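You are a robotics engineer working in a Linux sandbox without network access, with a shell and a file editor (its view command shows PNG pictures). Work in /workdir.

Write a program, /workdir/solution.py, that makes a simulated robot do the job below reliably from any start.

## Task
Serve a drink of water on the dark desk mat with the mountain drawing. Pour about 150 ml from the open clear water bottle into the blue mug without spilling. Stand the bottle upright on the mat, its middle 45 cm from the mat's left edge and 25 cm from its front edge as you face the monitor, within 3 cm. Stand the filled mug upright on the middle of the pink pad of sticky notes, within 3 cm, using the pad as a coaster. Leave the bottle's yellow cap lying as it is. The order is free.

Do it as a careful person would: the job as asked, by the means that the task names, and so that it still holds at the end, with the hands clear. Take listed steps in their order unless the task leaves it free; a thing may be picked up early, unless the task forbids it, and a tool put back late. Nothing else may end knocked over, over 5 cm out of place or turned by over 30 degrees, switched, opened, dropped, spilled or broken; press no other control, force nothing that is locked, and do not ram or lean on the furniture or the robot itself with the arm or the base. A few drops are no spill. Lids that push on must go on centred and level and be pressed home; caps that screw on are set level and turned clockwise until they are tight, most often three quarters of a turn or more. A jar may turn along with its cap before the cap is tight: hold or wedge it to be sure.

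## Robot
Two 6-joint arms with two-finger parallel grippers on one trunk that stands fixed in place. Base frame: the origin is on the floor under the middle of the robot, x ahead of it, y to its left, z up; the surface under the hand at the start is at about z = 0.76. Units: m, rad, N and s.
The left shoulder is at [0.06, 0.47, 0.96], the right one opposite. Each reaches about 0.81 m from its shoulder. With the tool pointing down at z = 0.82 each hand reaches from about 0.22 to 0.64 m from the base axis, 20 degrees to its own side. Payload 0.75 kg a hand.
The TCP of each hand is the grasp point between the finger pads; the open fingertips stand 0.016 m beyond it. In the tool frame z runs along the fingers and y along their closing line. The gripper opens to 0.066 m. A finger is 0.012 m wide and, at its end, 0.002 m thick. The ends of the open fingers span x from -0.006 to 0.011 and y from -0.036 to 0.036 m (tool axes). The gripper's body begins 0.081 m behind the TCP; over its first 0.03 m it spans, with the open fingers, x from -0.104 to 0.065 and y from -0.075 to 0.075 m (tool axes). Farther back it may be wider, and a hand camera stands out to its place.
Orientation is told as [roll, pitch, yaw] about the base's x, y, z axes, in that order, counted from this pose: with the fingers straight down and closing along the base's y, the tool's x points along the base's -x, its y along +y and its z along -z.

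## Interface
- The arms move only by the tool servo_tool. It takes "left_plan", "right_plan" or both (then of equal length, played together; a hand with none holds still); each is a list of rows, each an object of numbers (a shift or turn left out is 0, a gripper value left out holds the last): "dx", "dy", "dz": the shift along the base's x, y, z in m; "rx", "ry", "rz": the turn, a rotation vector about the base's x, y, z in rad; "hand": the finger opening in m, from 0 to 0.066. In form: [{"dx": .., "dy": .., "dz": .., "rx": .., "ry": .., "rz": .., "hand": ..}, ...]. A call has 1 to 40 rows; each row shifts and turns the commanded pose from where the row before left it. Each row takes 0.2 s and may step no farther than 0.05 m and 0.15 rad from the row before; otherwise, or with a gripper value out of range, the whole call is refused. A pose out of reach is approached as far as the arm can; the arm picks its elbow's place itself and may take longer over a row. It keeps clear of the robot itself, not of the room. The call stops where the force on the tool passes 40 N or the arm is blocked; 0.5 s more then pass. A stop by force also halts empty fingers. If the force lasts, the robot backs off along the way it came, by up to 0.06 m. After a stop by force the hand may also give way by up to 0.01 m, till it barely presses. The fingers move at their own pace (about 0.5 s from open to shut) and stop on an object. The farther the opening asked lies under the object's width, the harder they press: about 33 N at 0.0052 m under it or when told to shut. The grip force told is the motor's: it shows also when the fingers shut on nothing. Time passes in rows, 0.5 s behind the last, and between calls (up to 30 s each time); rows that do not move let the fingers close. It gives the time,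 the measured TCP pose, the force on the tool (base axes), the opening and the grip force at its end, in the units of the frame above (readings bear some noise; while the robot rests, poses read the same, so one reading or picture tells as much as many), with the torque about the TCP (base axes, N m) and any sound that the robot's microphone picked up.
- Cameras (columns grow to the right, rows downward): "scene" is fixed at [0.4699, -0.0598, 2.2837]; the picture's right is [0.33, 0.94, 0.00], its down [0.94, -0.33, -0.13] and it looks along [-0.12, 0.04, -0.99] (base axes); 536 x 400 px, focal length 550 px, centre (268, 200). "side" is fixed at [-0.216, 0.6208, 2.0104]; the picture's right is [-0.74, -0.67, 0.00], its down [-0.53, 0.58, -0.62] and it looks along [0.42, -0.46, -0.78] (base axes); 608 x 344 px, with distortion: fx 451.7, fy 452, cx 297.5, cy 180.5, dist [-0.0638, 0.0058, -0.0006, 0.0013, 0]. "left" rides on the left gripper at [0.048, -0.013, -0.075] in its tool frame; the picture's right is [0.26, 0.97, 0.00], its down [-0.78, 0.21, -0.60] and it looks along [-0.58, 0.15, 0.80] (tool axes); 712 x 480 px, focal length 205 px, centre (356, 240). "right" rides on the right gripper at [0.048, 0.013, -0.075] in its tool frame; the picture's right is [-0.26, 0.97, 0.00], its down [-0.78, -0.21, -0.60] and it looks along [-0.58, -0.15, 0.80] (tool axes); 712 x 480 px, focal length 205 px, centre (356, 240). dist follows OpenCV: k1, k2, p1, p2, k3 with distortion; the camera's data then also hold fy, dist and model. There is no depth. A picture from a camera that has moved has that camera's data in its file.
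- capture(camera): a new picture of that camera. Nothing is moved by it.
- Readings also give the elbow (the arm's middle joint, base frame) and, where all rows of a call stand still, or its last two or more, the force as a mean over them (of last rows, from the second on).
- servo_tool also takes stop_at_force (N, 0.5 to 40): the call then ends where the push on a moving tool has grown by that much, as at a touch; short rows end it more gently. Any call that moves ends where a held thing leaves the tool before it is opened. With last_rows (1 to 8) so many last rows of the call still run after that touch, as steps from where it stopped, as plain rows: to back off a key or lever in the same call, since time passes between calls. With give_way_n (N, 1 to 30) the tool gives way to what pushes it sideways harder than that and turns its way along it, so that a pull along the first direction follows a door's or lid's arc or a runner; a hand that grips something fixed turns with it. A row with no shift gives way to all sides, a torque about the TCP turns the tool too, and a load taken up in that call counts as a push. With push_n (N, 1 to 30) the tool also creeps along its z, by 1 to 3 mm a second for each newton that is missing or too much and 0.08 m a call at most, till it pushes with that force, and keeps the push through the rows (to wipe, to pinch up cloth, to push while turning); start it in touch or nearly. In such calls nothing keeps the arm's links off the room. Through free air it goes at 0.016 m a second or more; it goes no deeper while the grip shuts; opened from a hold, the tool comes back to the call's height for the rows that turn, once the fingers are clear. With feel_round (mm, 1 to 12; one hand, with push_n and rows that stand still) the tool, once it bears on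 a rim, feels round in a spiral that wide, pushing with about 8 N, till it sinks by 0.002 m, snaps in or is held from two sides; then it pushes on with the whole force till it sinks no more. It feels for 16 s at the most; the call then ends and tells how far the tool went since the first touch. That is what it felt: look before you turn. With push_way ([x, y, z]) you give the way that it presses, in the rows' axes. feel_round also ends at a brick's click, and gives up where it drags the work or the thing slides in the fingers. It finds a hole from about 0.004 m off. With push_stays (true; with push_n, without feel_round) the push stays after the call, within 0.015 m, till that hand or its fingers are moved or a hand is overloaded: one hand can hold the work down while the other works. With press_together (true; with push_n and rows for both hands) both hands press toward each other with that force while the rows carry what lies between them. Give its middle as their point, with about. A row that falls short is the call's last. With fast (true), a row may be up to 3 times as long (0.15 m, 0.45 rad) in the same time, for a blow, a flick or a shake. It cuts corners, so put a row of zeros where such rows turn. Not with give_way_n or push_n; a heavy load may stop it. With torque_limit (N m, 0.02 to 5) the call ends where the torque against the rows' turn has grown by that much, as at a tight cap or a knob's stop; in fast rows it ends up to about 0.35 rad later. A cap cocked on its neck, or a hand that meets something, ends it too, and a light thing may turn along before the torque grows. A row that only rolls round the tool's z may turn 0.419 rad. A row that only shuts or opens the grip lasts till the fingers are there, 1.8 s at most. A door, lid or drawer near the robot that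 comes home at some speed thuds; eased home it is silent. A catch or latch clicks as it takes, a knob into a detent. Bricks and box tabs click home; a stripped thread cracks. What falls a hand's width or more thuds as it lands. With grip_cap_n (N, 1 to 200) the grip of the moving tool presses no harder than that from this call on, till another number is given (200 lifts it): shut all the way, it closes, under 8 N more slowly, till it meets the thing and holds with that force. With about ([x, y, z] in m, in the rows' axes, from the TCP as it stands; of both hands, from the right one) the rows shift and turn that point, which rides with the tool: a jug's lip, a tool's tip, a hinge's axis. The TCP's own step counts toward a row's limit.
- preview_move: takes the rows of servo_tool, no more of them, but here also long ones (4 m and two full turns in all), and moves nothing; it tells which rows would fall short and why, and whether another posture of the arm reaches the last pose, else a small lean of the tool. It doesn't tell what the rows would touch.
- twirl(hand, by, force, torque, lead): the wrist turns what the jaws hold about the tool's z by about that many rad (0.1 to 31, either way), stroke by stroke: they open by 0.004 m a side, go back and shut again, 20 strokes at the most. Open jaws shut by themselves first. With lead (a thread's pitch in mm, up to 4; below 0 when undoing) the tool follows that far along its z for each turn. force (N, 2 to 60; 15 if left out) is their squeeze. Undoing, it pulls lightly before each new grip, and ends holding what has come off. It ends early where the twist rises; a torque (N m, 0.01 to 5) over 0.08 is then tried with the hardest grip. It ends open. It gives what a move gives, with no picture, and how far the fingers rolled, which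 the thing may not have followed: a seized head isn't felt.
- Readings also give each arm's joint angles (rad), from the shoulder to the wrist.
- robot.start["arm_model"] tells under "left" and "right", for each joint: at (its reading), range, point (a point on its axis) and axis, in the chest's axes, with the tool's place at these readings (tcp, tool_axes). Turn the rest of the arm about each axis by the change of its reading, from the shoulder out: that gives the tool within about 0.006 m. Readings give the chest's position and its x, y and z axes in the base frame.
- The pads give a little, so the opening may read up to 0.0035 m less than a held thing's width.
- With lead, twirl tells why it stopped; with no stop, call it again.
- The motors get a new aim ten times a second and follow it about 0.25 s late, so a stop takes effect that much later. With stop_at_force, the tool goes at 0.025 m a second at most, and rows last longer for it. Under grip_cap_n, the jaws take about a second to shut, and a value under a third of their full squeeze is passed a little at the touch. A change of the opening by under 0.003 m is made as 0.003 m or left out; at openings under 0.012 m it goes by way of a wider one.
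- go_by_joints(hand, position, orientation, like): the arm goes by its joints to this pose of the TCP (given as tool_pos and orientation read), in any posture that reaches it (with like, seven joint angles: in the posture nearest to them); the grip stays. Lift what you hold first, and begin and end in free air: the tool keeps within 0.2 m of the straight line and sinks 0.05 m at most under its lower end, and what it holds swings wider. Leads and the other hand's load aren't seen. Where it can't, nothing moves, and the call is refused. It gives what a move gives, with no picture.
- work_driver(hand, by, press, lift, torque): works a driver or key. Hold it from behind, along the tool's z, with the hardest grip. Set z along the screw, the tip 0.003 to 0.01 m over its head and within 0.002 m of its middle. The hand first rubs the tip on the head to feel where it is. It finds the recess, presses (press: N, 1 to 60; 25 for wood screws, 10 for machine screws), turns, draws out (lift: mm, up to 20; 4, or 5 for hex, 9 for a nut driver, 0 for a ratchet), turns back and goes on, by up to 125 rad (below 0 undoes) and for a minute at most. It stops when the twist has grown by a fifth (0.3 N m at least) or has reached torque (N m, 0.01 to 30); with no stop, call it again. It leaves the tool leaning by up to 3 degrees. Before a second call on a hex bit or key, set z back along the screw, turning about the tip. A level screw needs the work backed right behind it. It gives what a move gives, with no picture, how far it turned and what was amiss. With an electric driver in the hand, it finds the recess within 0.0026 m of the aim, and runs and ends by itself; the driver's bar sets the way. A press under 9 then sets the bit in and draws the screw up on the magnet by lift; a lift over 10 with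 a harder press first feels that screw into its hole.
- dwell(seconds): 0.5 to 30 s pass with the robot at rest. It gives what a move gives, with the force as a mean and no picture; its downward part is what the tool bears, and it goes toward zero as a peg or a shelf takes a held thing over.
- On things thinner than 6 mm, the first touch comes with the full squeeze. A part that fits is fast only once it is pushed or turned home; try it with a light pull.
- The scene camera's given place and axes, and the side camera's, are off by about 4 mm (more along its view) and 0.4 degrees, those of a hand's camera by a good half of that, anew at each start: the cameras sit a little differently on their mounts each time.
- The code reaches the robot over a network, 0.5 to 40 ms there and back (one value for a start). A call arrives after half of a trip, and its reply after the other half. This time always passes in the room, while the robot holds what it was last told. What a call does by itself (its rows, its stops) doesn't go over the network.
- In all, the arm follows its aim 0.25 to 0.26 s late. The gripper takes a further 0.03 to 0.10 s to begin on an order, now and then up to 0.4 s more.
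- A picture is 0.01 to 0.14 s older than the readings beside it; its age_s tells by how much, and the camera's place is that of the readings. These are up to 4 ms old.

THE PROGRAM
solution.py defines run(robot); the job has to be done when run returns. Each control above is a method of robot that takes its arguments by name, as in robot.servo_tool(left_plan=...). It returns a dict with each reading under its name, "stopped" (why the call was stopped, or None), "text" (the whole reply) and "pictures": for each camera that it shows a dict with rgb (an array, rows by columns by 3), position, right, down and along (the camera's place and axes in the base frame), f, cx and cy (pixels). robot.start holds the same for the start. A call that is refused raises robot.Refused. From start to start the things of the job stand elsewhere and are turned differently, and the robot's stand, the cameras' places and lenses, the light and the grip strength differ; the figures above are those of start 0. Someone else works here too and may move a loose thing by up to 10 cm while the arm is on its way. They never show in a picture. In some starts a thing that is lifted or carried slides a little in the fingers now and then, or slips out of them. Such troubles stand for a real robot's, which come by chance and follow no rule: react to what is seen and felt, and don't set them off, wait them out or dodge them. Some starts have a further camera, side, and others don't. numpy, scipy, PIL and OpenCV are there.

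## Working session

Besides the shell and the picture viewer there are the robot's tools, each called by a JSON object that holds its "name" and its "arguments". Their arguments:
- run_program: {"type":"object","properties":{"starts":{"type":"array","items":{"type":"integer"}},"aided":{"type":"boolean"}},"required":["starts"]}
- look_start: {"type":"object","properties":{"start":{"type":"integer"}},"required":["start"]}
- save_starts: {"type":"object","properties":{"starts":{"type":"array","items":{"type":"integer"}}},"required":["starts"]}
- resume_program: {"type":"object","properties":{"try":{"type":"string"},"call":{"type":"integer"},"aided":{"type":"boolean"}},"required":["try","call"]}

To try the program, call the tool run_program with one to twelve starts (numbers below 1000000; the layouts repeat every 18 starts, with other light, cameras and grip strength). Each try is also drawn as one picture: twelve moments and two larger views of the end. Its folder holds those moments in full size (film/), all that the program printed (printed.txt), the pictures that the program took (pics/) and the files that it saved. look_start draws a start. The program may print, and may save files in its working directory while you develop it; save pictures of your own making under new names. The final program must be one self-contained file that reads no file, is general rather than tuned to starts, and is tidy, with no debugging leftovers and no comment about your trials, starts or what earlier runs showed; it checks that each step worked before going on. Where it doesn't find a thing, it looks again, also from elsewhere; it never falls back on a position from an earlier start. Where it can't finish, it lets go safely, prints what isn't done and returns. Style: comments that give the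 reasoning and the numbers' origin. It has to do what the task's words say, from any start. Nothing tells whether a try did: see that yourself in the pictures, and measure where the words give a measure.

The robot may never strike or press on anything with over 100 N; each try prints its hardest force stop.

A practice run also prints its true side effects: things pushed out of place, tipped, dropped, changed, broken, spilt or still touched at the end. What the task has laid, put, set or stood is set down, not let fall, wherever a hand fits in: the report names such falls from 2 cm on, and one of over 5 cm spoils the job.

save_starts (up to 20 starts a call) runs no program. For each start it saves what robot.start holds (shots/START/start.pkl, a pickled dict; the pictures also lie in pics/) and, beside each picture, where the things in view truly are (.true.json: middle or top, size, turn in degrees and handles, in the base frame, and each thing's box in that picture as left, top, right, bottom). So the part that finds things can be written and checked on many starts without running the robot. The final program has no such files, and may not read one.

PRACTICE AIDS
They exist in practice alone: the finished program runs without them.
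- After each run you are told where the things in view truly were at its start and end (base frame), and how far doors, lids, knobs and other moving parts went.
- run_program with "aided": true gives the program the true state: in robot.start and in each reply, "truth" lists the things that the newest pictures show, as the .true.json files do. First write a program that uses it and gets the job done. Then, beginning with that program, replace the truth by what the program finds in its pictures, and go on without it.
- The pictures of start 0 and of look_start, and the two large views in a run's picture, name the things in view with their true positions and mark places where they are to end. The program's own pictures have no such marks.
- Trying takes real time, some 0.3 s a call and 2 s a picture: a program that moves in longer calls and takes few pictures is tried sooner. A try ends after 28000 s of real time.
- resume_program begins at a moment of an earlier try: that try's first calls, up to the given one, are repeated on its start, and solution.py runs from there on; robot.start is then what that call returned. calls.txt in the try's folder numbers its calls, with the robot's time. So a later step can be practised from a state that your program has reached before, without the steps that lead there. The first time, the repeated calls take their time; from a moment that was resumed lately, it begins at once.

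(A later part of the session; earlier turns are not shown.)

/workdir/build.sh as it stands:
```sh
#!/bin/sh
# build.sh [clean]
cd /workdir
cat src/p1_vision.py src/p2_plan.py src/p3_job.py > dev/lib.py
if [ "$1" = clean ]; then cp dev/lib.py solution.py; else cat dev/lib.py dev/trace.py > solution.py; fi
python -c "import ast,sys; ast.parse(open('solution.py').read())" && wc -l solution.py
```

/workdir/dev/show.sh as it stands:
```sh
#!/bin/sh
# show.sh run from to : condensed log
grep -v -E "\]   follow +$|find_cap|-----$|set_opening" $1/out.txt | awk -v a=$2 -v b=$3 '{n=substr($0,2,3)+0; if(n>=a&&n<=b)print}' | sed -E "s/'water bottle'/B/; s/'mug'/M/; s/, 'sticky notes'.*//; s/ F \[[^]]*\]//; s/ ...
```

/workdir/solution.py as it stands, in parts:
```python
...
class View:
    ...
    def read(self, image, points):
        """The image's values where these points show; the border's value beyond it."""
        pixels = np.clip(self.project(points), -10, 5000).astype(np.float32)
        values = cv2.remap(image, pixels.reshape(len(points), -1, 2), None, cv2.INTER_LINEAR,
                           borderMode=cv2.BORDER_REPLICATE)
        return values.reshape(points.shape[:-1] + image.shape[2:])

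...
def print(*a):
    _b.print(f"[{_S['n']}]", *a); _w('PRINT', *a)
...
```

{"name": "run_program", "arguments": {"starts": [1064,1065,1067,1069,1070,1071], "aided": true}}

```text
start 1064: the program ran to its end; ended at 335 s after 287 calls; force stops 0; side effects: none; picture: runs/023_start1064/film.png
truly, at the start (base frame, m): water bottle middle [0.472, -0.081, 0.87], turned 12.0 degrees; mug middle [0.469, 0.087, 0.811], turned 90.0 degrees; desk mat top [0.42, 0.01, 0.763], turned -90.0 degrees; sticky notes middle [0.357, 0.04, 0.768], turned -163.0 degrees; desk mat middle [0.461, -0.004, 0.762], turned -90.0 degrees; amplifier volume knob middle [0.641, 0.282, 0.902], turned to 0.0 degrees (shut 0.0, open 270.0); amplifier valve middle [0.72, 0.246, 0.966], turned -90.0 degrees; monitor screen middle [0.739, 0.08, 1.184], turned to -0.0 degrees (shut 0.0, open 14.0); speaker middle [0.778, -0.781, 1.058], turned -117.0 degrees
truly, at the end (base frame, m): water bottle middle [0.513, -0.016, 0.87], turned -51.0 degrees; mug middle [0.352, 0.052, 0.821], turned 106.0 degrees; desk mat top [0.42, 0.01, 0.763], turned -90.0 degrees; sticky notes middle [0.357, 0.04, 0.768], turned -163.0 degrees; mini computer middle [0.736, -0.397, 0.961], turned -91.0 degrees; speaker middle [0.778, -0.781, 1.058], turned -117.0 degrees
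truly, parts that move: amplifier volume knob turns from 0 (shut) to 270 (open) degrees: 0 at the start, 0 to 0 on the way, 0 at the end; monitor screen turns from 0 (shut) to 14 (open) degrees: -0 at the start, -0 to -0 on the way, -0 at the end; headphone level knob turns from 0 (shut) to 270 (open) degrees: 0 at the start, 0 to 0 on the way, 0 at the end; input button slides from 0 (shut) to 2 (open) mm: -0 at the start, -0 to -0 on the way, -0 at the end; headphone amplifier power switch turns from 0 (shut) to 34 (open) degrees: -0 at the start, -0 to -0 on the way, -0 at the end; headphone gain switch turns from 0 (shut) to 34 (open) degrees: -0 at the start, -0 to -0 on the way, -0 at the end; watch puck turns from 0 (shut) to 88 (open) degrees: 0 at the start, 0 to 0 on the way, 0 at the end; screen standby button slides from 0 (shut) to 2 (open) mm: -0 at the start, -0 to -0 on the way, -0 at the end
[21] Setback: the mug is not in the left hand.
[22] The mug now stands at [0.4 0. ].
[67] Setback: the bottle is not where it was.
[81] Setback: the bottle is not where it was.
[95] Setback: the bottle is not where it was.
[225] The mug holds 158 ml.
[239] The bottle now stands at [ 0.5 -0. ].
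[287] Done: the drink is served.
bottle-goal [ 1.  -9.3  0. ] mug-pad [ 1.  -4.4 10. ]

start 1065: the program ran to its end; ended at 330 s after 278 calls; force stops 0; side effects: none; picture: runs/023_start1065/film.png
truly, at the start (base frame, m): water bottle middle [0.449, -0.285, 0.87], turned -43.0 degrees; mug middle [0.422, 0.116, 0.811], turned 90.0 degrees; desk mat top [0.37, -0.14, 0.763], turned -90.0 degrees; sticky notes middle [0.309, -0.098, 0.768], turned 43.0 degrees; headphone level knob middle [0.584, -0.366, 0.942], turned to 0.0 degrees (shut 0.0, open 270.0); amplifier volume knob middle [0.591, 0.132, 0.902], turned to 0.0 degrees (shut 0.0, open 270.0); lid middle [0.35, -0.38, 0.77], turned -90.0 degrees; desk mat middle [0.411, -0.154, 0.762], turned -90.0 degrees; computer power button middle [0.589, -0.485, 0.979], slid to -0.0 (shut 0.0, open 0.002); headphone amplifier middle [0.67, -0.336, 0.94], turned -90.0 degrees; amplifier valve middle [0.67, 0.096, 0.966], turned -90.0 degrees; audio converter middle [0.671, -0.333, 0.897], turned -90.0 degrees; monitor screen middle [0.689, -0.07, 1.184], turned to -0.0 degrees (shut 0.0, open 14.0); remote control middle [0.628, -0.204, 0.826], turned -90.0 degrees; watch puck middle [0.545, -0.426, 0.793], turned to 0.0 degrees (shut 0.0, open 88.0); remote control middle [0.628, 0.044, 0.826], turned -90.0 degrees
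truly, at the end (base frame, m): water bottle middle [0.462, -0.165, 0.87], turned 9.0 degrees; mug middle [0.309, -0.09, 0.821], turned 83.0 degrees; desk mat top [0.37, -0.14, 0.763], turned -90.0 degrees; sticky notes middle [0.309, -0.099, 0.768], turned 43.0 degrees; computer power button middle [0.589, -0.485, 0.979], slid to -0.0 (shut 0.0, open 0.002); mini computer middle [0.686, -0.547, 0.961], turned -91.0 degrees; headphone level knob middle [0.584, -0.366, 0.942], turned to 0.0 degrees (shut 0.0, open 270.0); drive dock middle [0.686, -0.548, 0.894], turned -91.0 degrees; watch puck middle [0.545, -0.426, 0.793], turned to 0.0 degrees (shut 0.0, open 88.0); lid middle [0.35, -0.38, 0.77], turned -90.0 degrees; wireless charger middle [0.569, -0.462, 0.77], turned -89.0 degrees; previous track key middle [0.628, -0.575, 0.785], slid to -0.0 (shut 0.0, open 0.003); monitor power button middle [0.691, -0.395, 1.046], slid to -0.0 (shut 0.0, open 0.002); media keypad middle [0.636, -0.599, 0.768], turned -89.0 degrees; headphone amplifier middle [0.67, -0.336, 0.94], turned -90.0 degrees; headphones middle [0.766, -0.708, 0.992], turned 4.0 degrees
truly, parts that move: headphone level knob turns from 0 (shut) to 270 (open) degrees: 0 at the start, 0 to 0 on the way, 0 at the end; amplifier volume knob turns from 0 (shut) to 270 (open) degrees: 0 at the start, 0 to 0 on the way, 0 at the end; computer power button slides from 0 (shut) to 2 (open) mm: -0 at the start, -0 to -0 on the way, -0 at the end; monitor screen turns from 0 (shut) to 14 (open) degrees: -0 at the start, -0 to -0 on the way, -0 at the end; watch puck turns from 0 (shut) to 88 (open) degrees: 0 at the start, 0 to 0 on the way, 0 at the end; input button slides from 0 (shut) to 2 (open) mm: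 -0 at the start, -0 to -0 on the way, -0 at the end; laptop lid turns from 0 (shut) to 125 (open) degrees: 0 at the start, 0 to 0 on the way, 0 at the end; amplifier gain switch turns from 0 (shut) to 34 (open) degrees: -0 at the start, -0 to -0 on the way, -0 at the end
[75] Setback: the bottle has slid in the fingers.
[219] The mug holds 151 ml.
[233] The bottle now stands at [ 0.5 -0.2].
[278] Done: the drink is served.
bottle-goal [ 3.  -7.3  0. ] mug-pad [-2.5 -7.9 10. ]

start 1067: the program ran to its end; ended at 429 s after 343 calls; force stops 0; side effects: none; picture: runs/023_start1067/film.png
truly, at the start (base frame, m): water bottle middle [0.447, -0.249, 0.87], turned 123.0 degrees; mug middle [0.433, 0.039, 0.811], turned 90.0 degrees; desk mat top [0.37, -0.14, 0.763], turned -90.0 degrees; sticky notes middle [0.271, -0.089, 0.768], turned 48.0 degrees; desk mat middle [0.411, -0.154, 0.762], turned -90.0 degrees; headphone level knob middle [0.584, -0.366, 0.942], turned to 0.0 degrees (shut 0.0, open 270.0); amplifier volume knob middle [0.591, 0.132, 0.902], turned to 0.0 degrees (shut 0.0, open 270.0); lid middle [0.35, -0.38, 0.77], turned -90.0 degrees; monitor screen middle [0.689, -0.07, 1.184], turned to -0.0 degrees (shut 0.0, open 14.0); amplifier valve middle [0.67, 0.096, 0.966], turned -90.0 degrees; remote control middle [0.628, -0.204, 0.826], turned -90.0 degrees; headphone amplifier middle [0.67, -0.336, 0.94], turned -90.0 degrees; organiser tray middle [0.646, -0.196, 0.825], turned -90.0 degrees; audio converter middle [0.671, -0.333, 0.897], turned -90.0 degrees; remote control middle [0.628, 0.044, 0.826], turned -90.0 degrees; valve amplifier middle [0.677, 0.158, 0.906], turned -90.0 degrees
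truly, at the end (base frame, m): water bottle middle [0.461, -0.171, 0.87], turned 148.0 degrees; mug middle [0.272, -0.076, 0.821], turned 84.0 degrees; desk mat top [0.37, -0.14, 0.763], turned -90.0 degrees; sticky notes middle [0.271, -0.09, 0.768], turned 48.0 degrees; computer power button middle [0.589, -0.485, 0.979], slid to -0.0 (shut 0.0, open 0.002); mini computer middle [0.686, -0.547, 0.961], turned -91.0 degrees; headphone level knob middle [0.584, -0.366, 0.942], turned to 0.0 degrees (shut 0.0, open 270.0); drive dock middle [0.686, -0.548, 0.894], turned -91.0 degrees; watch puck middle [0.545, -0.426, 0.793], turned to 0.0 degrees (shut 0.0, open 88.0); lid middle [0.35, -0.38, 0.77], turned -90.0 degrees; wireless charger middle [0.569, -0.462, 0.77], turned -89.0 degrees; monitor power button middle [0.691, -0.395, 1.046], slid to -0.0 (shut 0.0, open 0.002); headphone amplifier middle [0.67, -0.336, 0.94], turned -90.0 degrees; headphones middle [0.766, -0.708, 0.992], turned 4.0 degrees; audio converter middle [0.671, -0.333, 0.897], turned -90.0 degrees; headphone charging cradle middle [0.766, -0.708, 0.884], turned -90.0 degrees
truly, parts that move: headphone level knob turns from 0 (shut) to 270 (open) degrees: 0 at the start, 0 to 0 on the way, 0 at the end; amplifier volume knob turns from 0 (shut) to 270 (open) degrees: 0 at the start, 0 to 0 on the way, 0 at the end; monitor screen turns from 0 (shut) to 14 (open) degrees: -0 at the start, -0 to -0 on the way, -0 at the end; watch puck turns from 0 (shut) to 88 (open) degrees: 0 at the start, 0 to 0 on the way, 0 at the end; computer power button slides from 0 (shut) to 2 (open) mm: -0 at the start, -0 to -0 on the way, -0 at the end; input button slides from 0 (shut) to 2 (open) mm: -0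 at the start, -0 to -0 on the way, -0 at the end; amplifier power switch turns from 0 (shut) to 34 (open) degrees: -0 at the start, -0 to -0 on the way, -0 at the end; grey controller pairing button slides from 0 (shut) to 2 (open) mm: -0 at the start, -0 to -0 on the way, -0 at the end
[50] Setback: the bottle is not where it was.
[64] Setback: the bottle is not where it was.
[99] Setback: the bottle has slid in the fingers.
[174] Setback: the bottle's mouth is not over the mug.
[322] The mug holds 154 ml.
[343] Done: the drink is served.
bottle-goal [ -1.  -13.6   0. ] mug-pad [-0.9 -4.6 10. ]

start 1069: the program ran to its end; ended at 333 s after 276 calls; force stops 0; side effects: none; picture: runs/023_start1069/film.png
truly, at the start (base frame, m): water bottle middle [0.513, -0.109, 0.87], turned 20.0 degrees; mug middle [0.331, 0.159, 0.811], turned 90.0 degrees; desk mat top [0.37, 0.06, 0.763], turned -90.0 degrees; sticky notes middle [0.297, -0.006, 0.768], turned -79.0 degrees; speaker middle [0.728, -0.731, 1.058], turned -117.0 degrees; amplifier volume knob middle [0.591, 0.332, 0.902], turned to 0.0 degrees (shut 0.0, open 270.0); monitor screen middle [0.689, 0.13, 1.184], turned to -0.0 degrees (shut 0.0, open 14.0); desk mat middle [0.411, 0.045, 0.762], turned -90.0 degrees; amplifier valve middle [0.67, 0.296, 0.966], turned -90.0 degrees; speaker stand middle [0.726, -0.727, 0.838], turned -117.0 degrees
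truly, at the end (base frame, m): water bottle middle [0.466, 0.031, 0.87], turned 30.0 degrees; mug middle [0.292, 0.007, 0.821], turned 97.0 degrees; desk mat top [0.37, 0.06, 0.763], turned -90.0 degrees; sticky notes middle [0.297, -0.007, 0.768], turned -79.0 degrees; speaker middle [0.728, -0.731, 1.058], turned -117.0 degrees; mini computer middle [0.686, -0.347, 0.961], turned -91.0 degrees; headphones middle [0.766, -0.508, 0.992], turned 4.0 degrees; speaker stand middle [0.726, -0.727, 0.838], turned -117.0 degrees; drive dock middle [0.686, -0.348, 0.894], turned -91.0 degrees; amplifier volume knob middle [0.591, 0.332, 0.902], turned to 0.0 degrees (shut 0.0, open 270.0)
truly, parts that move: amplifier volume knob turns from 0 (shut) to 270 (open) degrees: 0 at the start, 0 to 0 on the way, 0 at the end; monitor screen turns from 0 (shut) to 14 (open) degrees: -0 at the start, -0 to -0 on the way, -0 at the end; amplifier gain switch turns from 0 (shut) to 34 (open) degrees: -0 at the start, -0 to -0 on the way, -0 at the end; amplifier power switch turns from 0 (shut) to 34 (open) degrees: -0 at the start, -0 to -0 on the way, -0 at the end; headphone level knob turns from 0 (shut) to 270 (open) degrees: 0 at the start, 0 to 0 on the way, 0 at the end; mute button slides from 0 (shut) to 2 (open) mm: -0 at the start, -0 to -0 on the way, -0 at the end; watch puck turns from 0 (shut) to 88 (open) degrees: 0 at the start, 0 to 0 on the way, 0 at the end; next track key slides from 0 (shut) to 3 (open) mm: -0 at the start, -0 to -0 on the way, -0 at the end
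[49] Setback: the bottle is not where it was.
[63] Setback: the bottle is not where it was.
[77] Setback: the bottle is not where it was.
[207] The mug holds 156 ml.
[232] The bottle now stands at [ 0.5 -0. ].
[276] Done: the drink is served.
bottle-goal [  5.  -13.4   0. ] mug-pad [-3.  -4.8 10. ]

start 1070: the program ran to its end; ended at 305 s after 274 calls; force stops 0; side effects: none; picture: runs/023_start1070/film.png
truly, at the start (base frame, m): water bottle middle [0.42, -0.34, 0.87], turned -90.0 degrees; mug middle [0.449, 0.067, 0.811], turned 90.0 degrees; desk mat top [0.37, -0.19, 0.763], turned -90.0 degrees; sticky notes middle [0.369, -0.221, 0.768], turned 52.0 degrees; headphone level knob middle [0.584, -0.416, 0.942], turned to 0.0 degrees (shut 0.0, open 270.0); input button middle [0.592, -0.416, 0.898], slid to -0.0 (shut 0.0, open 0.002); desk mat middle [0.411, -0.204, 0.762], turned -90.0 degrees; lid middle [0.35, -0.43, 0.77], turned -90.0 degrees; headphone amplifier middle [0.67, -0.386, 0.94], turned -90.0 degrees; amplifier volume knob middle [0.591, 0.082, 0.902], turned to 0.0 degrees (shut 0.0, open 270.0); remote control middle [0.628, -0.254, 0.826], turned -90.0 degrees; audio converter middle [0.671, -0.383, 0.897], turned -90.0 degrees; organiser tray middle [0.646, -0.246, 0.825], turned -90.0 degrees; monitor screen middle [0.689, -0.12, 1.184], turned to -0.0 degrees (shut 0.0, open 14.0); watch puck middle [0.545, -0.476, 0.793], turned to 0.0 degrees (shut 0.0, open 88.0); amplifier valve middle [0.67, 0.046, 0.966], turned -90.0 degrees
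truly, at the end (base frame, m): water bottle middle [0.457, -0.204, 0.87], turned -137.0 degrees; mug middle [0.368, -0.194, 0.821], turned 89.0 degrees; desk mat top [0.37, -0.19, 0.763], turned -90.0 degrees; sticky notes middle [0.37, -0.22, 0.768], turned 51.0 degrees; lid middle [0.35, -0.43, 0.77], turned -90.0 degrees; computer power button middle [0.589, -0.535, 0.979], slid to -0.0 (shut 0.0, open 0.002); headphone level knob middle [0.584, -0.416, 0.942], turned to 0.0 degrees (shut 0.0, open 270.0); watch puck middle [0.545, -0.476, 0.793], turned to 0.0 degrees (shut 0.0, open 88.0); wireless charger middle [0.569, -0.512, 0.77], turned -89.0 degrees; mini computer middle [0.686, -0.597, 0.961], turned -91.0 degrees
truly, parts that move: headphone level knob turns from 0 (shut) to 270 (open) degrees: 0 at the start, 0 to 0 on the way, 0 at the end; input button slides from 0 (shut) to 2 (open) mm: -0 at the start, -0 to -0 on the way, -0 at the end; amplifier volume knob turns from 0 (shut) to 270 (open) degrees: 0 at the start, 0 to 0 on the way, 0 at the end; monitor screen turns from 0 (shut) to 14 (open) degrees: -0 at the start, -0 to -0 on the way, -0 at the end; watch puck turns from 0 (shut) to 88 (open) degrees: 0 at the start, 0 to 0 on the way, 0 at the end; grey controller pairing button slides from 0 (shut) to 2 (open) mm: -0 at the start, -0 to -0 on the way, -0 at the end; computer power button slides from 0 (shut) to 2 (open) mm: -0 at the start, -0 to -0 on the way, -0 at the end; amplifier gain switch turns from 0 (shut) to 34 (open) degrees: -0 at the start, -0 to -0 on the way, -0 at the end
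[186] The mug holds 147 ml.
[274] Done: the drink is served.
bottle-goal [1.  2.6 0. ] mug-pad [ 3.7  3.9 10. ]

start 1071: the program ran to its end; ended at 324 s after 289 calls; force stops 0; side effects: none; picture: runs/023_start1071/film.png
truly, at the start (base frame, m): water bottle middle [0.409, -0.174, 0.87], turned -158.0 degrees; mug middle [0.495, 0.073, 0.811], turned 90.0 degrees; desk mat top [0.37, -0.09, 0.763], turned -90.0 degrees; sticky notes middle [0.247, -0.191, 0.768], turned 95.0 degrees; headphone level knob middle [0.584, -0.316, 0.942], turned to 0.0 degrees (shut 0.0, open 270.0); input button middle [0.592, -0.316, 0.898], slid to -0.0 (shut 0.0, open 0.002); lid middle [0.35, -0.33, 0.77], turned -90.0 degrees; computer power button middle [0.589, -0.435, 0.979], slid to -0.0 (shut 0.0, open 0.002); desk mat middle [0.411, -0.104, 0.762], turned -90.0 degrees; headphone amplifier middle [0.67, -0.286, 0.94], turned -90.0 degrees; watch puck middle [0.545, -0.376, 0.793], turned to 0.0 degrees (shut 0.0, open 88.0); audio converter middle [0.671, -0.283, 0.897], turned -90.0 degrees; amplifier volume knob middle [0.591, 0.182, 0.902], turned to 0.0 degrees (shut 0.0, open 270.0); remote control middle [0.628, -0.154, 0.826], turned -90.0 degrees; organiser tray middle [0.646, -0.146, 0.825], turned -90.0 degrees; wireless charger middle [0.569, -0.412, 0.77], turned -89.0 degrees
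truly, at the end (base frame, m): water bottle middle [0.452, -0.099, 0.87], turned -121.0 degrees; mug middle [0.243, -0.179, 0.821], turned 110.0 degrees; desk mat top [0.37, -0.09, 0.763], turned -90.0 degrees; sticky notes middle [0.248, -0.19, 0.768], turned 96.0 degrees; computer power button middle [0.589, -0.435, 0.979], slid to -0.0 (shut 0.0, open 0.002); lid middle [0.35, -0.33, 0.77], turned -90.0 degrees; headphone level knob middle [0.584, -0.316, 0.942], turned to 0.0 degrees (shut 0.0, open 270.0); watch puck middle [0.545, -0.376, 0.793], turned to 0.0 degrees (shut 0.0, open 88.0); wireless charger middle [0.569, -0.412, 0.77], turned -89.0 degrees
truly, parts that move: headphone level knob turns from 0 (shut) to 270 (open) degrees: 0 at the start, 0 to 0 on the way, 0 at the end; input button slides from 0 (shut) to 2 (open) mm: -0 at the start, -0 to -0 on the way, -0 at the end; computer power button slides from 0 (shut) to 2 (open) mm: -0 at the start, -0 to -0 on the way, -0 at the end; watch puck turns from 0 (shut) to 88 (open) degrees: 0 at the start, 0 to 0 on the way, 0 at the end; amplifier volume knob turns from 0 (shut) to 270 (open) degrees: 0 at the start, 0 to 0 on the way, 0 at the end; monitor screen turns from 0 (shut) to 14 (open) degrees: -0 at the start, -0 to -0 on the way, -0 at the end; amplifier power switch turns from 0 (shut) to 34 (open) degrees: -0 at the start, -0 to -0 on the way, -0 at the end; screen standby button slides from 0 (shut) to 2 (open) mm: -0 at the start, -0 to -0 on the way, -0 at the end
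[49] Setback: the bottle is not where it was.
[189] The mug holds 145 ml.
[208] The bottle now stands at [ 0.4 -0.1].
[289] Done: the drink is served.
bottle-goal [-9.   8.3  0. ] mug-pad [-1.1 -3.  10. ]
```

```bash
cd /workdir; dev/show.sh runs/023_start1064 14 24; echo; dev/show.sh runs/023_start1067 150 178 | grep -v "find_\|locate\|plan_route\|follow"
```

```text
[ 14 16.9] truth {B: ([472, -81, 870], 0), M: ([469, 87, 811], 0)
[ 14 16.9] locate span 3 [ 0.4 -1.1 -0.1] [0.1 0. 0. ] (0.4s)
[ 14 16.9] correct left offs [ 0.7 0.4 0.8 -1.8 -1.4 -0.3] q [-48.7 38.2 53.3 3.1 61.4 -4.1] 
[ 14 16.9] find_mug [471.5 71.2 763. ] q 0.68 
[ 14 16.9] fit_rim [473.4 70.7 763. ] q 0.79 
[ 14 16.9] fit_rim [473.4 70.6 763. ] q 0.80 
[ 15 18.5] move left to [447.8 44.3 841. ] err(tool) [ 0.6 -1.4 -0.6] rot [ 0.4 0.2 -0.4] w 0.0300 sl [ 2. 16. 7. 5. 5. 5.] 
[ 16 19.4] take left width 0.0047 foot(tool) [17.8 39.1 75.5] 
[ 17 20.7] follow load [469.1 74.9 777.4] tilt 2.0 
[ 17 20.7] move left to [446.2 43.5 870.9] err(tool) [ 6.9 0.2 14.4] rot [-0. 2. -0.] w 0.0047 sl [ 2. 16. 7. 5. 5. 5.] 
[ 18 20.7] truth {B: ([472, -81, 870], 0), M: ([465, 90, 826], 2)
[ 18 20.7] locate span 3 [ 0.3 0.5 -0.1] [-0. 0. 0.] (0.4s)
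[ 18 20.7] correct left offs [ 0.7 0.4 0.8 -1.8 -1.4 -0.2] q [-48.6 36.3 53.7 2.2 61.7 -4.2] 
[ 18 20.7] fit_mug foot [469.9 75. 778.3] dlabel [-3.3 -0.5 1.1] lean [-1.1 -1.5] q 0.86 
[ 18 20.7] fit_mug foot [469.9 75. 778.3] dlabel [-3. -0.9 14. ] lean [-1. -1.5] q 0.86 (0.3s)
[ 18 20.7] fit_mug foot [469.9 75.1 778.3] dlabel [-2.6 -1.2 29. ] lean [-1. -1.6] q 0.86 (0.3s)
[ 18 20.7] check_load mug height 78.1 axis(tool) [-12.1 -2.4 -56. ] loose False foot [469.9 75. 778.3] tilt 1.9 (1.2s)
[ 19 20.7] truth {B: ([472, -81, 870], 0), M: ([466, 89, 827], 2)
[ 19 20.7] find_pad [358. 41.3 763. ] q 0.43 
[ 19 20.7] find_bottle [473.7 -78.3 763. ] q 0.33 
[ 20 23.5] follow load [470.2 71.8 805. ] tilt 0.3 
[ 20 23.5] move left to [445.6 48.3 881.1] err(tool) [-2.1 -2.7 -1.3] rot [-0.1 -0.2 0.6] w 0.0047 sl [ 2. 16. 7. 5. 5. 5.] 
[ 20 23.5] plan_route room [46. 66.8] min 38.5 len 117.5 
[ 21 25.8] TEXT ['stopped in row 6 (left hand): the held thing left the tool; the commanded pose is now the measured one'] stopped in row 6 (left hand): the held thing le
[ 21 25.8] PRINT Setback: the mug is not in the left hand.
[ 22 25.8] truth {B: ([472, -81, 870], 0), M: ([418, 60, 816], 14)
[ 22 25.8] find_pad [338.3 47.1 763. ] q 0.15 
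[ 22 25.8] find_mug [431.7 47.7 763. ] q 0.52 
[ 22 25.8] fit_rim [430.4 47.4 763. ] q 0.59 
[ 22 25.8] PRINT The mug now stands at [0.4 0. ].
[ 22 25.8] find_handle 96.0 
[ 22 25.8] find_bottle [473.7 -78.3 763. ] q 0.33 
[ 24 28.7] move left to [374.2 25.7 933. ] err(tool) [ 4.5 -0.4 13. ] rot [ 0.2 1.6 -0.2] w 0.0300 sl [ 2. 16. 7. 5. 5. 5.] 
[ 24 28.7] plan_route room [42.7 59.1] min 42.7 len 558.4 

[150 231.2] truth {B: ([472, -307, 895], 1), M: ([272, -76, 821], 0)
[150 231.2] fit_held_bottle q 3.57 foot [85.9 2.2 18.9] axis [-54.9 -0.6 -16.3] (2.1s)
[150 231.2] check_load bottle height 87.8 axis(tool) [-54.9 -0.6 -16.3] loose False foot [ 471. -300.1 788.1] tilt 0.3 (2.1s)
[151 231.2] truth {B: ([472, -307, 895], 1), M: ([272, -76, 821], 0)
[151 231.2] fit_rim [266.1 -93.7 763. ] q 0.92 
[151 231.2] fit_rim [268.2 -94.2 773. ] q 0.88 
[152 231.2] truth {B: ([472, -307, 895], 1), M: ([272, -76, 821], 0)
[152 231.2] correct left offs [ 0.3 -0.8 -1.3 -0.6 1.9 1.9] q [-73.5 55.5 70.4 13.3 45.9 -27.1] 
[152 231.2] fit_rim [269.3 -95.6 773. ] q 0.71 
[152 231.2] fit_rim [269.3 -95.6 773. ] q 0.72 
[153 235] move right to [ 477.2 -301.1 890.8] err(tool) [1.5 2.1 0.8] rot [-0.6 -0.2 -0.1] w 0.0560 sl [ 3. 16. 7. 3. 2. 6.] 
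[154 236.5] move right to [ 459.9 -267.1 889.5] err(tool) [-2.6 0.7 -0.4] rot [0.2 0. 0.9] w 0.0560 sl [ 3. 16. 7. 3. 2. 6.] 
[155 236.5] truth {B: ([450, -274, 908], 1), M: ([272, -76, 821], 0)
[155 236.5] fit_rim [266.2 -93.6 763. ] q 0.93 
[155 236.5] fit_rim [268.1 -94.2 773. ] q 0.85 
[156 236.5] truth {B: ([450, -274, 908], 1), M: ([272, -76, 821], 0)
[156 236.5] fit_held_bottle q 3.82 foot [86.5 0.3 18.6] axis [-54.8 0.4 -16.8] (2.0s)
[156 236.5] check_load bottle height 88.2 axis(tool) [-54.8 0.4 -16.8] loose False foot [ 453.5 -267.4 803.8] tilt 0.7 (2.0s)
[157 240.3] move right to [ 440.8 -231.1 891.8] err(tool) [ 0. -0. -1.7] rot [-0.4 0.1 0.7] w 0.0560 sl [ 3. 16. 7. 3. 2. 6.] 
[158 240.3] truth {B: ([426, -244, 905], 1), M: ([272, -76, 821], 0)
[158 240.3] fit_rim [266.2 -93.7 763. ] q 0.88 
[158 240.3] fit_rim [268.2 -94.2 773. ] q 0.82 
[159 240.3] truth {B: ([426, -243, 905], 1), M: ([272, -76, 821], 0)
[159 240.3] fit_held_bottle q 3.93 foot [86.2 0.2 18.8] axis [-54.7 0.4 -16.9] (2.2s)
[159 240.3] check_load bottle height 88.0 axis(tool) [-54.7 0.4 -16.9] loose False foot [ 432.8 -233.9 804.2] tilt 0.8 (2.2s)
[160 244.2] move right to [ 420.8 -196.4 891.6] err(tool) [-2.2 -0.2 -1. ] rot [-0.1 -0.2 0.3] w 0.0560 sl [ 3. 16. 7. 3. 2. 6.] 
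[161 244.2] truth {B: ([405, -213, 905], 2), M: ([272, -76, 821], 0)
[161 244.2] fit_rim [266.2 -93.6 763. ] q 0.88 
[161 244.2] fit_rim [268.2 -94.2 773. ] q 0.88 
[162 244.2] truth {B: ([405, -213, 905], 2), M: ([272, -76, 821], 0)
[162 244.2] fit_held_bottle q 3.70 foot [86.2 0.2 18.9] axis [-54.7 0.4 -16.9] (2.5s)
[162 244.2] check_load bottle height 87.9 axis(tool) [-54.7 0.4 -16.9] loose False foot [ 414.7 -200.4 806. ] tilt 0.8 (2.5s)
[163 248.4] move right to [ 402.2 -160.7 890.9] err(tool) [ 1.5 -1. 0.1] rot [ 0.1 -0.1 0.5] w 0.0560 sl [ 3. 16. 7. 3. 2. 6.] 
[164 248.4] truth {B: ([388, -183, 898], 3), M: ([272, -76, 821], 0)
[164 248.4] fit_rim [266.3 -93.6 763. ] q 0.88 
[164 248.4] fit_rim [268.2 -94.2 773. ] q 0.91 
[165 248.4] truth {B: ([388, -183, 898], 3), M: ([272, -76, 821], 0)
[165 248.4] fit_held_bottle q 3.46 foot [86.3 0.3 18.7] axis [-54.8 0.3 -16.9] (2.4s)
[165 248.4] check_load bottle height 88.0 axis(tool) [-54.8 0.3 -16.9] loose False foot [ 397.9 -167.3 801.5] tilt 0.5 (2.4s)
[166 248.4] truth {B: ([389, -183, 898], 3), M: ([272, -76, 821], 0)
[166 248.4] correct left offs [ 0.3 -1. -1.3 -0.6 2. 1.9] q [-73.5 55.5 70.4 13.3 45.9 -27.1] 
[166 248.4] fit_rim [269.4 -95.7 773. ] q 0.70 
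[166 248.4] fit_rim [269.4 -95.8 773. ] q 0.71 
[166 248.4] pouring_way tilt 45.0 err [0. 0. 0.] raise 0.0 
[167 255.1] move right to [ 391.5 -154.8 887. ] err(tool) [-0.9 0.1 1.2] rot [-1.6 -0.9 -0.6] w 0.0560 sl [ 3. 16. 7. 3. 2. 6.] 
[168 255.1] truth {B: ([368, -166, 895], 45), M: ([272, -76, 821], 0)
[168 255.1] fit_held_bottle q 2.77 foot [86.4 0.1 18.6] axis [-54.8 0.6 -16.8] (2.6s)
[168 255.1] check_load bottle height 88.0 axis(tool) [-54.8 0.6 -16.8] loose False foot [ 443.2 -189. 824.8] tilt 45.4 (2.6s)
[168 255.1] pouring_way tilt 58.0 err [0. 0. 0.] raise 0.0 
[169 259.3] move right to [ 385.7 -151.5 879.2] err(tool) [ 0.8 0.2 -0.5] rot [-0.1 -0.2 -0.1] w 0.0560 sl [ 3. 16. 7. 3. 2. 6.] 
[170 259.3] truth {B: ([360, -161, 885], 57), M: ([272, -76, 821], 0)
[170 259.3] fit_rim [269.6 -95.9 773. ] q 0.78 
[170 259.3] fit_mouth d [ 4.5 3.5 -9. ] q 0.03 
[170 259.3] pouring_way tilt 44.0 err [0. 0. 0.] raise 0.0 
[171 260.5] move right to [ 392.2 -155.1 887.8] err(tool) [-0.4 0.8 1.4] rot [0.2 0.3 0.4] w 0.0560 sl [ 3. 16. 7. 3. 2. 6.] 
[171 260.5] pouring_way tilt 44.0 err [0. 0. 0.] raise 0.0 
[172 261.3] move right to [ 392.2 -155.1 887.8] err(tool) [-0.1 0.7 1.3] rot [-0.2 0. -0.1] w 0.0560 sl [ 3. 16. 7. 3. 2. 6.] 
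[173 261.3] truth {B: ([369, -165, 895], 43), M: ([272, -76, 821], 0)
[173 261.3] fit_held_bottle q 2.77 foot [86.1 0.2 18.9] axis [-54.7 0.6 -16.9] (2.0s)
[173 261.3] check_load bottle height 87.8 axis(tool) [-54.7 0.6 -16.9] loose False foot [ 441.7 -189.5 823.2] tilt 44.0 (2.0s)
[173 261.3] pouring_way tilt 0.0 err [0. 0. 0.] raise 0.0 
[174 266.6] move right to [ 402.5 -161. 887.8] err(tool) [-4.7 -0.3 -3.9] rot [1.3 0.1 0. ] w 0.0560 sl [ 3. 16. 7. 3. 2. 6.] 
[174 266.6] PRINT Setback: the bottle's mouth is not over the mug.
[175 266.6] truth {B: ([387, -185, 902], 3), M: ([272, -76, 821], 0)
[175 266.6] fit_rim [266.1 -93.6 763. ] q 0.94 
[175 266.6] fit_rim [268.2 -94.2 773. ] q 0.92 
[176 266.6] truth {B: ([387, -185, 902], 3), M: ([272, -76, 821], 0)
[176 266.6] fit_held_bottle q 3.49 foot [86.3 0.2 18.9] axis [-54.7 0.4 -17. ] (2.2s)
[176 266.6] check_load bottle height 88.0 axis(tool) [-54.7 0.4 -17. ] loose False foot [ 397.5 -169.5 805.5] tilt 0.2 (2.2s)
[177 270.1] move right to [ 402. -163.4 881. ] err(tool) [ 0. -0.9 0.7] rot [ 0.3 -0. -0. ] w 0.0560 sl [ 3. 16. 7. 2. 2. 4.] 
[178 271.5] move right to [ 434.6 -158.2 880.8] err(tool) [ 1.3 1.2 -1.2] rot [-0.1 0.3 -0.2] w 0.0560 sl [ 3. 16. 7. 2. 2. 4.] 
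```

```bash
cd /workdir; for d in runs/01[0-3]* runs/02[0-3]*; do awk -v r=$(basename $d) '/pouring_way tilt 58.0 err \[0. 0. 0.\]/{f=1} f&&/fit_ring d|fit_mouth d/{print r, $0; f=0}' $d/out.txt 2>/dev/null; done | sed -E 's/\[ *[0-9]+ +[0-9.]+\] +//; s/fit_(ring|mouth) d//' | column -c 200
```

```text
bash: column: command not found
```

```bash
cd /workdir; for d in runs/01[0-3]* runs/02[0-3]*; do awk -v r=$(basename $d) '/pouring_way tilt 58.0 err \[0. 0. 0.\]/{f=1} f&&/fit_ring d|fit_mouth d/{print r, $0; f=0}' $d/out.txt 2>/dev/null; done | sed -E 's/\[ *[0-9]+ +[0-9.]+\] +//; s/fit_(ring|mouth) d//; s/_start/ /; s/ +/ /g' | paste - - -
```

```text
011 1012 [ 1.9 -5.8 5.2] q 0.49 	011 1020 [ 1.3 -2. 6.9] q 0.52 	011 1021 [11.9 -6. 0.9] q 0.46 
011 1022 [ 2.8 -0.7 1.8] q 0.47 	011 1023 [-0.1 -5.9 3.6] q 0.46 	011 1024 [-3. -4.1 9.6] q 0.49 
011 1025 [-3.1 4. 7. ] q 0.51 	011 1030 [11.6 -2. 5. ] q 0.47 	012 1028 [3.7 2.1 1. ] q 0.50 
013 1028 [5.5 0.2 0.1] q 0.52 	013 1033 [ 4.7 -24.8 -19.1] q 0.32 	013 1035 [ 0.6 -0.5 3.6] q 0.55 
013 1037 [0.1 2. 3.6] q 0.47 	020 1031 [-1.6 -1. 4.4] q 0.50 	020 1033 [ 2.3 -0.4 1.8] q 0.48 
020 1047 [ 5.3 -4.2 1.5] q 0.47 	020 1052 [-6.6 -3.6 2.4] q 0.48 	020 1053 [ 4.6 -1.7 2.5] q 0.49 
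020 1054 [ 3.7 -1.1 3.1] q 0.50 	020 1055 [ 1.9 -2.5 -0.2] q 0.53 	020 1056 [ 3.7 -4.1 2.8] q 0.56 
020 1057 [ 1.3 -1.6 4.5] q 0.51 	021 1052 [-1.2 -6. 4.9] q 0.44 	021 1055 [ 0.9 -2. 1.6] q 0.52 
021 1059 [-0.4 -3.8 1.4] q 0.49 	021 1060 [-3.7 -7.4 -2.1] q 0.47 	021 1061 [3.1 1.6 0.4] q 0.43 
021 1062 [ 1.7 -5.1 -0.9] q 0.60 	021 1063 [ 2.4 -0. 0.9] q 0.47 	022 1058 [ 1.8 -6.7 -2.3] q 0.51 
022 1059 [ 7.7 -5.2 1. ] q 0.49 	022 1060 [ 5.1 -10.9 4.5] q 0.45 	022 1064 [ 6.2 -13.6 -2.8] q 0.50 
022 1066 [-2.6 6.7 14.6] q 0.48 	022 1067 [4.1 3.7 5.4] q 0.04 	022 1067 [ 3.9 -6.4 1.9] q 0.50 
022 1068 [7.9 3.9 1.3] q 0.51 	023 1064 [ 7.3 -11.2 -2.1] q 0.50 	023 1065 [-10. -10.8 -2. ] q 0.47 
023 1067 [ 4.5 3.5 -9. ] q 0.03 	023 1067 [ -3.4 -14.9 -1.3] q 0.50 	023 1069 [ -0.3 -16.7 -7.4] q 0.48 
023 1070 [-10. -7.6 -2.4] q 0.53 	023 1071 [-6.2 -0.9 -3.3] q 0.49 	
```

```bash
cd /workdir; ./build.sh clean; python - <<'EOF'
import ast,re,collections
src=open('solution.py').read(); t=ast.parse(src)
names=collections.Counter(re.findall(r'[A-Za-z_]\w*',src))
defs=set()
for n in ast.walk(t):
    if isinstance(n,(ast.FunctionDef,ast.ClassDef)): defs.add(n.name)
    if isinstance(n,ast.Name) and isinstance(n.ctx,ast.Store): defs.add(n.id)
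    if isinstance(n,ast.Attribute) and isinstance(n.ctx,ast.Store): defs.add(n.attr)
    if isinstance(n,ast.alias): defs.add(n.asname or n.name)
    if isinstance(n,ast.arg): defs.add(n.arg)
loads=collections.Counter()
for n in ast.walk(t):
    if isinstance(n,ast.Name) and isinstance(n.ctx,ast.Load): loads[n.id]+=1
    if isinstance(n,ast.Attribute) and isinstance(n.ctx,ast.Load): loads[n.attr]+=1
print('unused',sorted(d for d in defs if not loads[d]))
EOF
awk 'length>100' solution.py; grep -n -i "trial\|\btry \|start [0-9]\|debug\|todo\|earlier\|\bruns\b" solution.py; sed -n 436,578p solution.py
```

```text
1862 solution.py
unused ['_', '__init__']
78:    """Points on a level rectangle; the first index runs along x, the second along y."""
113:        # parts. Each ramp runs from what the mat or the wood may show under a colour cast
924:# 25 mm off the mat, and from 55 degrees on, before a full bottle runs, it is over the opening.


def on_thing(view, thing, angle, radius, height):
    """Points in cylinder coordinates about a thing's axis; angle 0 faces the camera."""
    foot, axis = thing
    side = unit(np.cross(axis, view.pos - foot))
    angle, radius, height = (v.reshape(-1, 1) for v in np.broadcast_arrays(angle, radius, height))
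    outward = np.cos(angle) * np.cross(side, axis) + np.sin(angle) * side
    return foot + radius * outward + height * axis


def fit_marks(measure, thing, on, off, shift, tilt=0.0, pivot_height=0.0):
    """Shift and tilt a thing, by about the given amounts, until its points on and off give the
    highest measure. Returns its pose and that measure."""
    foot, axis = thing
    pivot = foot + pivot_height * axis
    hinges = np.linalg.svd(axis[None])[2][1:]
    spread = np.array([shift, shift, shift, tilt, tilt]) + 1e-6

    def score(tries):
        turned = turn(tries[:, 3:] @ hinges).transpose(0, 2, 1)
        placed = (pivot + tries[:, None, :3] + (points - pivot) @ turned for points in (on, off))
        return measure(*placed) - 0.002 * np.sum((tries / spread) ** 2, 1)

    best, quality = climb(score, np.zeros(5), spread, 16, 400)
    rotation = turn(best[3:] @ hinges)
    return (pivot + best[:3] + rotation @ (foot - pivot), rotation @ axis), quality


def flank_angle(view, thing, radius):
    """How far round from the camera a thing's wall turns out of sight."""
    distance = np.linalg.norm(np.cross(view.pos - thing[0], thing[1]))
    return np.arccos(min(radius / distance, 0.9))


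def fit_mouth(view, bottle):
    """The foot of a tilted bottle, shifted by about 6 mm to where its yellow ring shows, and the
    quality. The near side counts more, as the neck veils the far one."""
    around = np.r_[np.linspace(-np.pi, np.pi, 20, endpoint=False), np.linspace(-1.5, 1.5, 20)]
    on = on_thing(view, bottle, around, RING_R, RING_Z)
    off = on_thing(view, bottle, around, RING_R + np.array([[-0.005], [0.004]]), RING_Z)
    (foot, _), quality = fit_marks(view.excess(view.yellow), bottle, on, off, 0.006)
    return foot, quality


def bottle_score(view, cues, feet, axes):
    """How well the label's green stripes, its flanks and the ring show, for rows of poses. The
    print between the stripes differs from side to side, and the rest of the bottle is clear."""
    side = np.cross(axes, view.pos - feet)  # as long as the camera is far from the axis
    flank = np.arccos(np.minimum(BOTTLE_R / np.linalg.norm(side, axis=1), 0.9))
    frames = np.stack([np.cross(unit(side), axes), unit(side), axes], 1)[:, None]

    def lines(angle, radius, height):
        """Green, red and yellow by line, pose and point, in the coordinates of on_thing."""
        points = np.broadcast_arrays(radius * np.cos(angle), radius * np.sin(angle), height)
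        seen = view.read(cues, feet[:, None, None] + np.stack(points, -1) @ frames)
        return seen.transpose(3, 1, 0, 2)

    # Lines under and on the label's lower stripe, then on, under and over its upper one.
    heights = np.array([0.054, 0.057, 0.060, 0.063, 0.0652, 0.111, 0.109, 0.113, 0.116, 0.120])
    green, red, _ = lines(np.linspace(-1, 1, 20), BOTTLE_R, heights[:, None])
    lower = green[3:5].min(0) - green[:3].max(0)
    upper = green[5] - green[6:].max(0) + np.clip(red[6] - red[5], 0, 0.7)
    # Lines on the ring, and inside and outside of it.
    radii = RING_R + np.array([0, -0.005, 0.004])[:, None]
    _, _, yellow = lines(deg(np.arange(0, 360, 18)), radii, RING_Z)
    ring = 2 * yellow[0] - yellow[1] - yellow[2]
    # Lines 1 and 3 mm inside and outside of the flanks, where green or white has to end. They
    # tell the tilt when the ring and the lower stripe are out of view.
    radii = BOTTLE_R + np.array([-0.001, -0.003, 0.001, 0.003])[:, None]
    upward = np.tile(np.linspace(LABEL_LOW + 0.002, LABEL_TOP - 0.002, 10), 2)
    green, red, _ = lines(flank[:, None, None] * np.repeat([-1, 1], 10), radii, upward)
    ends = np.maximum(green[:2], np.clip(red[:2] - red[2:], 0, 1)) - green[2:]
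    return np.mean(lower + upper + ring + np.sum(ends * (red[2:] > 0), 0), 1)


def search_bottle(view, placed, known, low, high, spread):
    """The best pose, and its quality, for parameters between low and high. placed turns rows of
    them into feet, axes and costs. The stripes are narrow, so it takes many tries to land on
    them; the best twelve and the known parameters are then refined, by about spread."""
    cues = cv2.merge([view.green, view.red, view.yellow])
    cues[[0, -1]] = cues[:, [0, -1]] = 0  # so that nothing shows beyond the picture

    def score(tries):
        feet, axes, costs = placed(tries)
        return bottle_score(view, cues, feet, axes) - costs

    tries = np.random.default_rng(0).uniform(low, high, (80000, len(low)))
    scores = np.concatenate([score(batch) for batch in np.split(tries, 80)])
    best, quality = max((climb(score, start, spread, 16, 300)
                         for start in (known, *tries[np.argsort(-scores)[:12]])), key=itemgetter(1))
    (foot,), (axis,), _ = placed(best[None])
    return (foot, axis), quality


def fit_standing_bottle(view, foot):
    """The pose of the bottle that stands near this foot, and the quality. The search is wide, so
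    that a bottle that has been moved is seen as that, and no clutter is taken for it."""
    def placed(tries):
        axes = unit(np.c_[tries[:, 3:], np.ones(len(tries))])
        return foot + tries[:, :3] + LABEL_Z * (UP - axes), axes, 10 * (1 - axes[:, 2])

    span = np.array([0.07, 0.07, 0.025, 0.05, 0.05])  # the label's shift, and the lean
    return search_bottle(view, placed, np.zeros(5), -span, span, (0.003, 0.003, 0.002, 0.03, 0.03))


def fit_held_bottle(view, bottle):
    """The pose of a held bottle, and the quality; the view and its last known pose are in the
    tool frame. A bottle that slides until it drags on the mat swings far, so all that the jaws
    allow is searched: the grip's height on it, its swing, its lean, its depth and its side."""
    def placed(tries):
        height, swing, lean, depth, side = tries.T[:, :, None]
        axes = -(turn(lean * [0, 0, 1]) @ turn(swing * [0, -1, 0]))[..., 0]
        off_pads = ((depth + 0.005) / 0.01) ** 2 + (side / 0.003) ** 2
        return depth * [0, 0, 1] + side * [0, 1, 0] - height * axes, axes, 0.01 * off_pads[:, 0]

    foot, axis = bottle
    height = -foot[0] / axis[0]
    _, side, depth = foot + height * axis
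    known = height, np.arcsin(-axis[2]), np.arcsin(-axis[1]), depth, side
    return search_bottle(view, placed, known, (0.08, deg(-15), -0.15, -0.026, -0.004),
                         (0.16, deg(55), 0.15, 0.002, 0.004), (0.002, 0.04, 0.03, 0.002, 0.001))


def fit_mug(view, mug, shift):
    """The pose of a held mug, from its white rim and its blue outline, and the quality."""
    def marks(step):
        flank, radius = flank_angle(view, mug, MUG_R), MUG_R - step
        return np.vstack([
            on_thing(view, mug, np.linspace(0, 2 * np.pi, 80, endpoint=False), radius, MUG_H),
            on_thing(view, mug, [[-flank], [flank]], radius, np.linspace(0.005, 0.085, 20)),
            on_thing(view, mug, np.linspace(-flank, flank, 20), radius, step + 0.001)])

    def measure(on, off):
        return (view.excess(view.red)(on[:, :80], off[:, :80])
                + view.excess(view.blue)(on[:, 80:], off[:, 80:]))

    for step, share in ((0.003, 1.0), (0.0016, 0.5), (0.0008, 0.25)):
        mug, quality = fit_marks(measure, mug, marks(step), marks(-step), shift * share,
                                 0.08 * share, 0.07)
    return mug, quality
```

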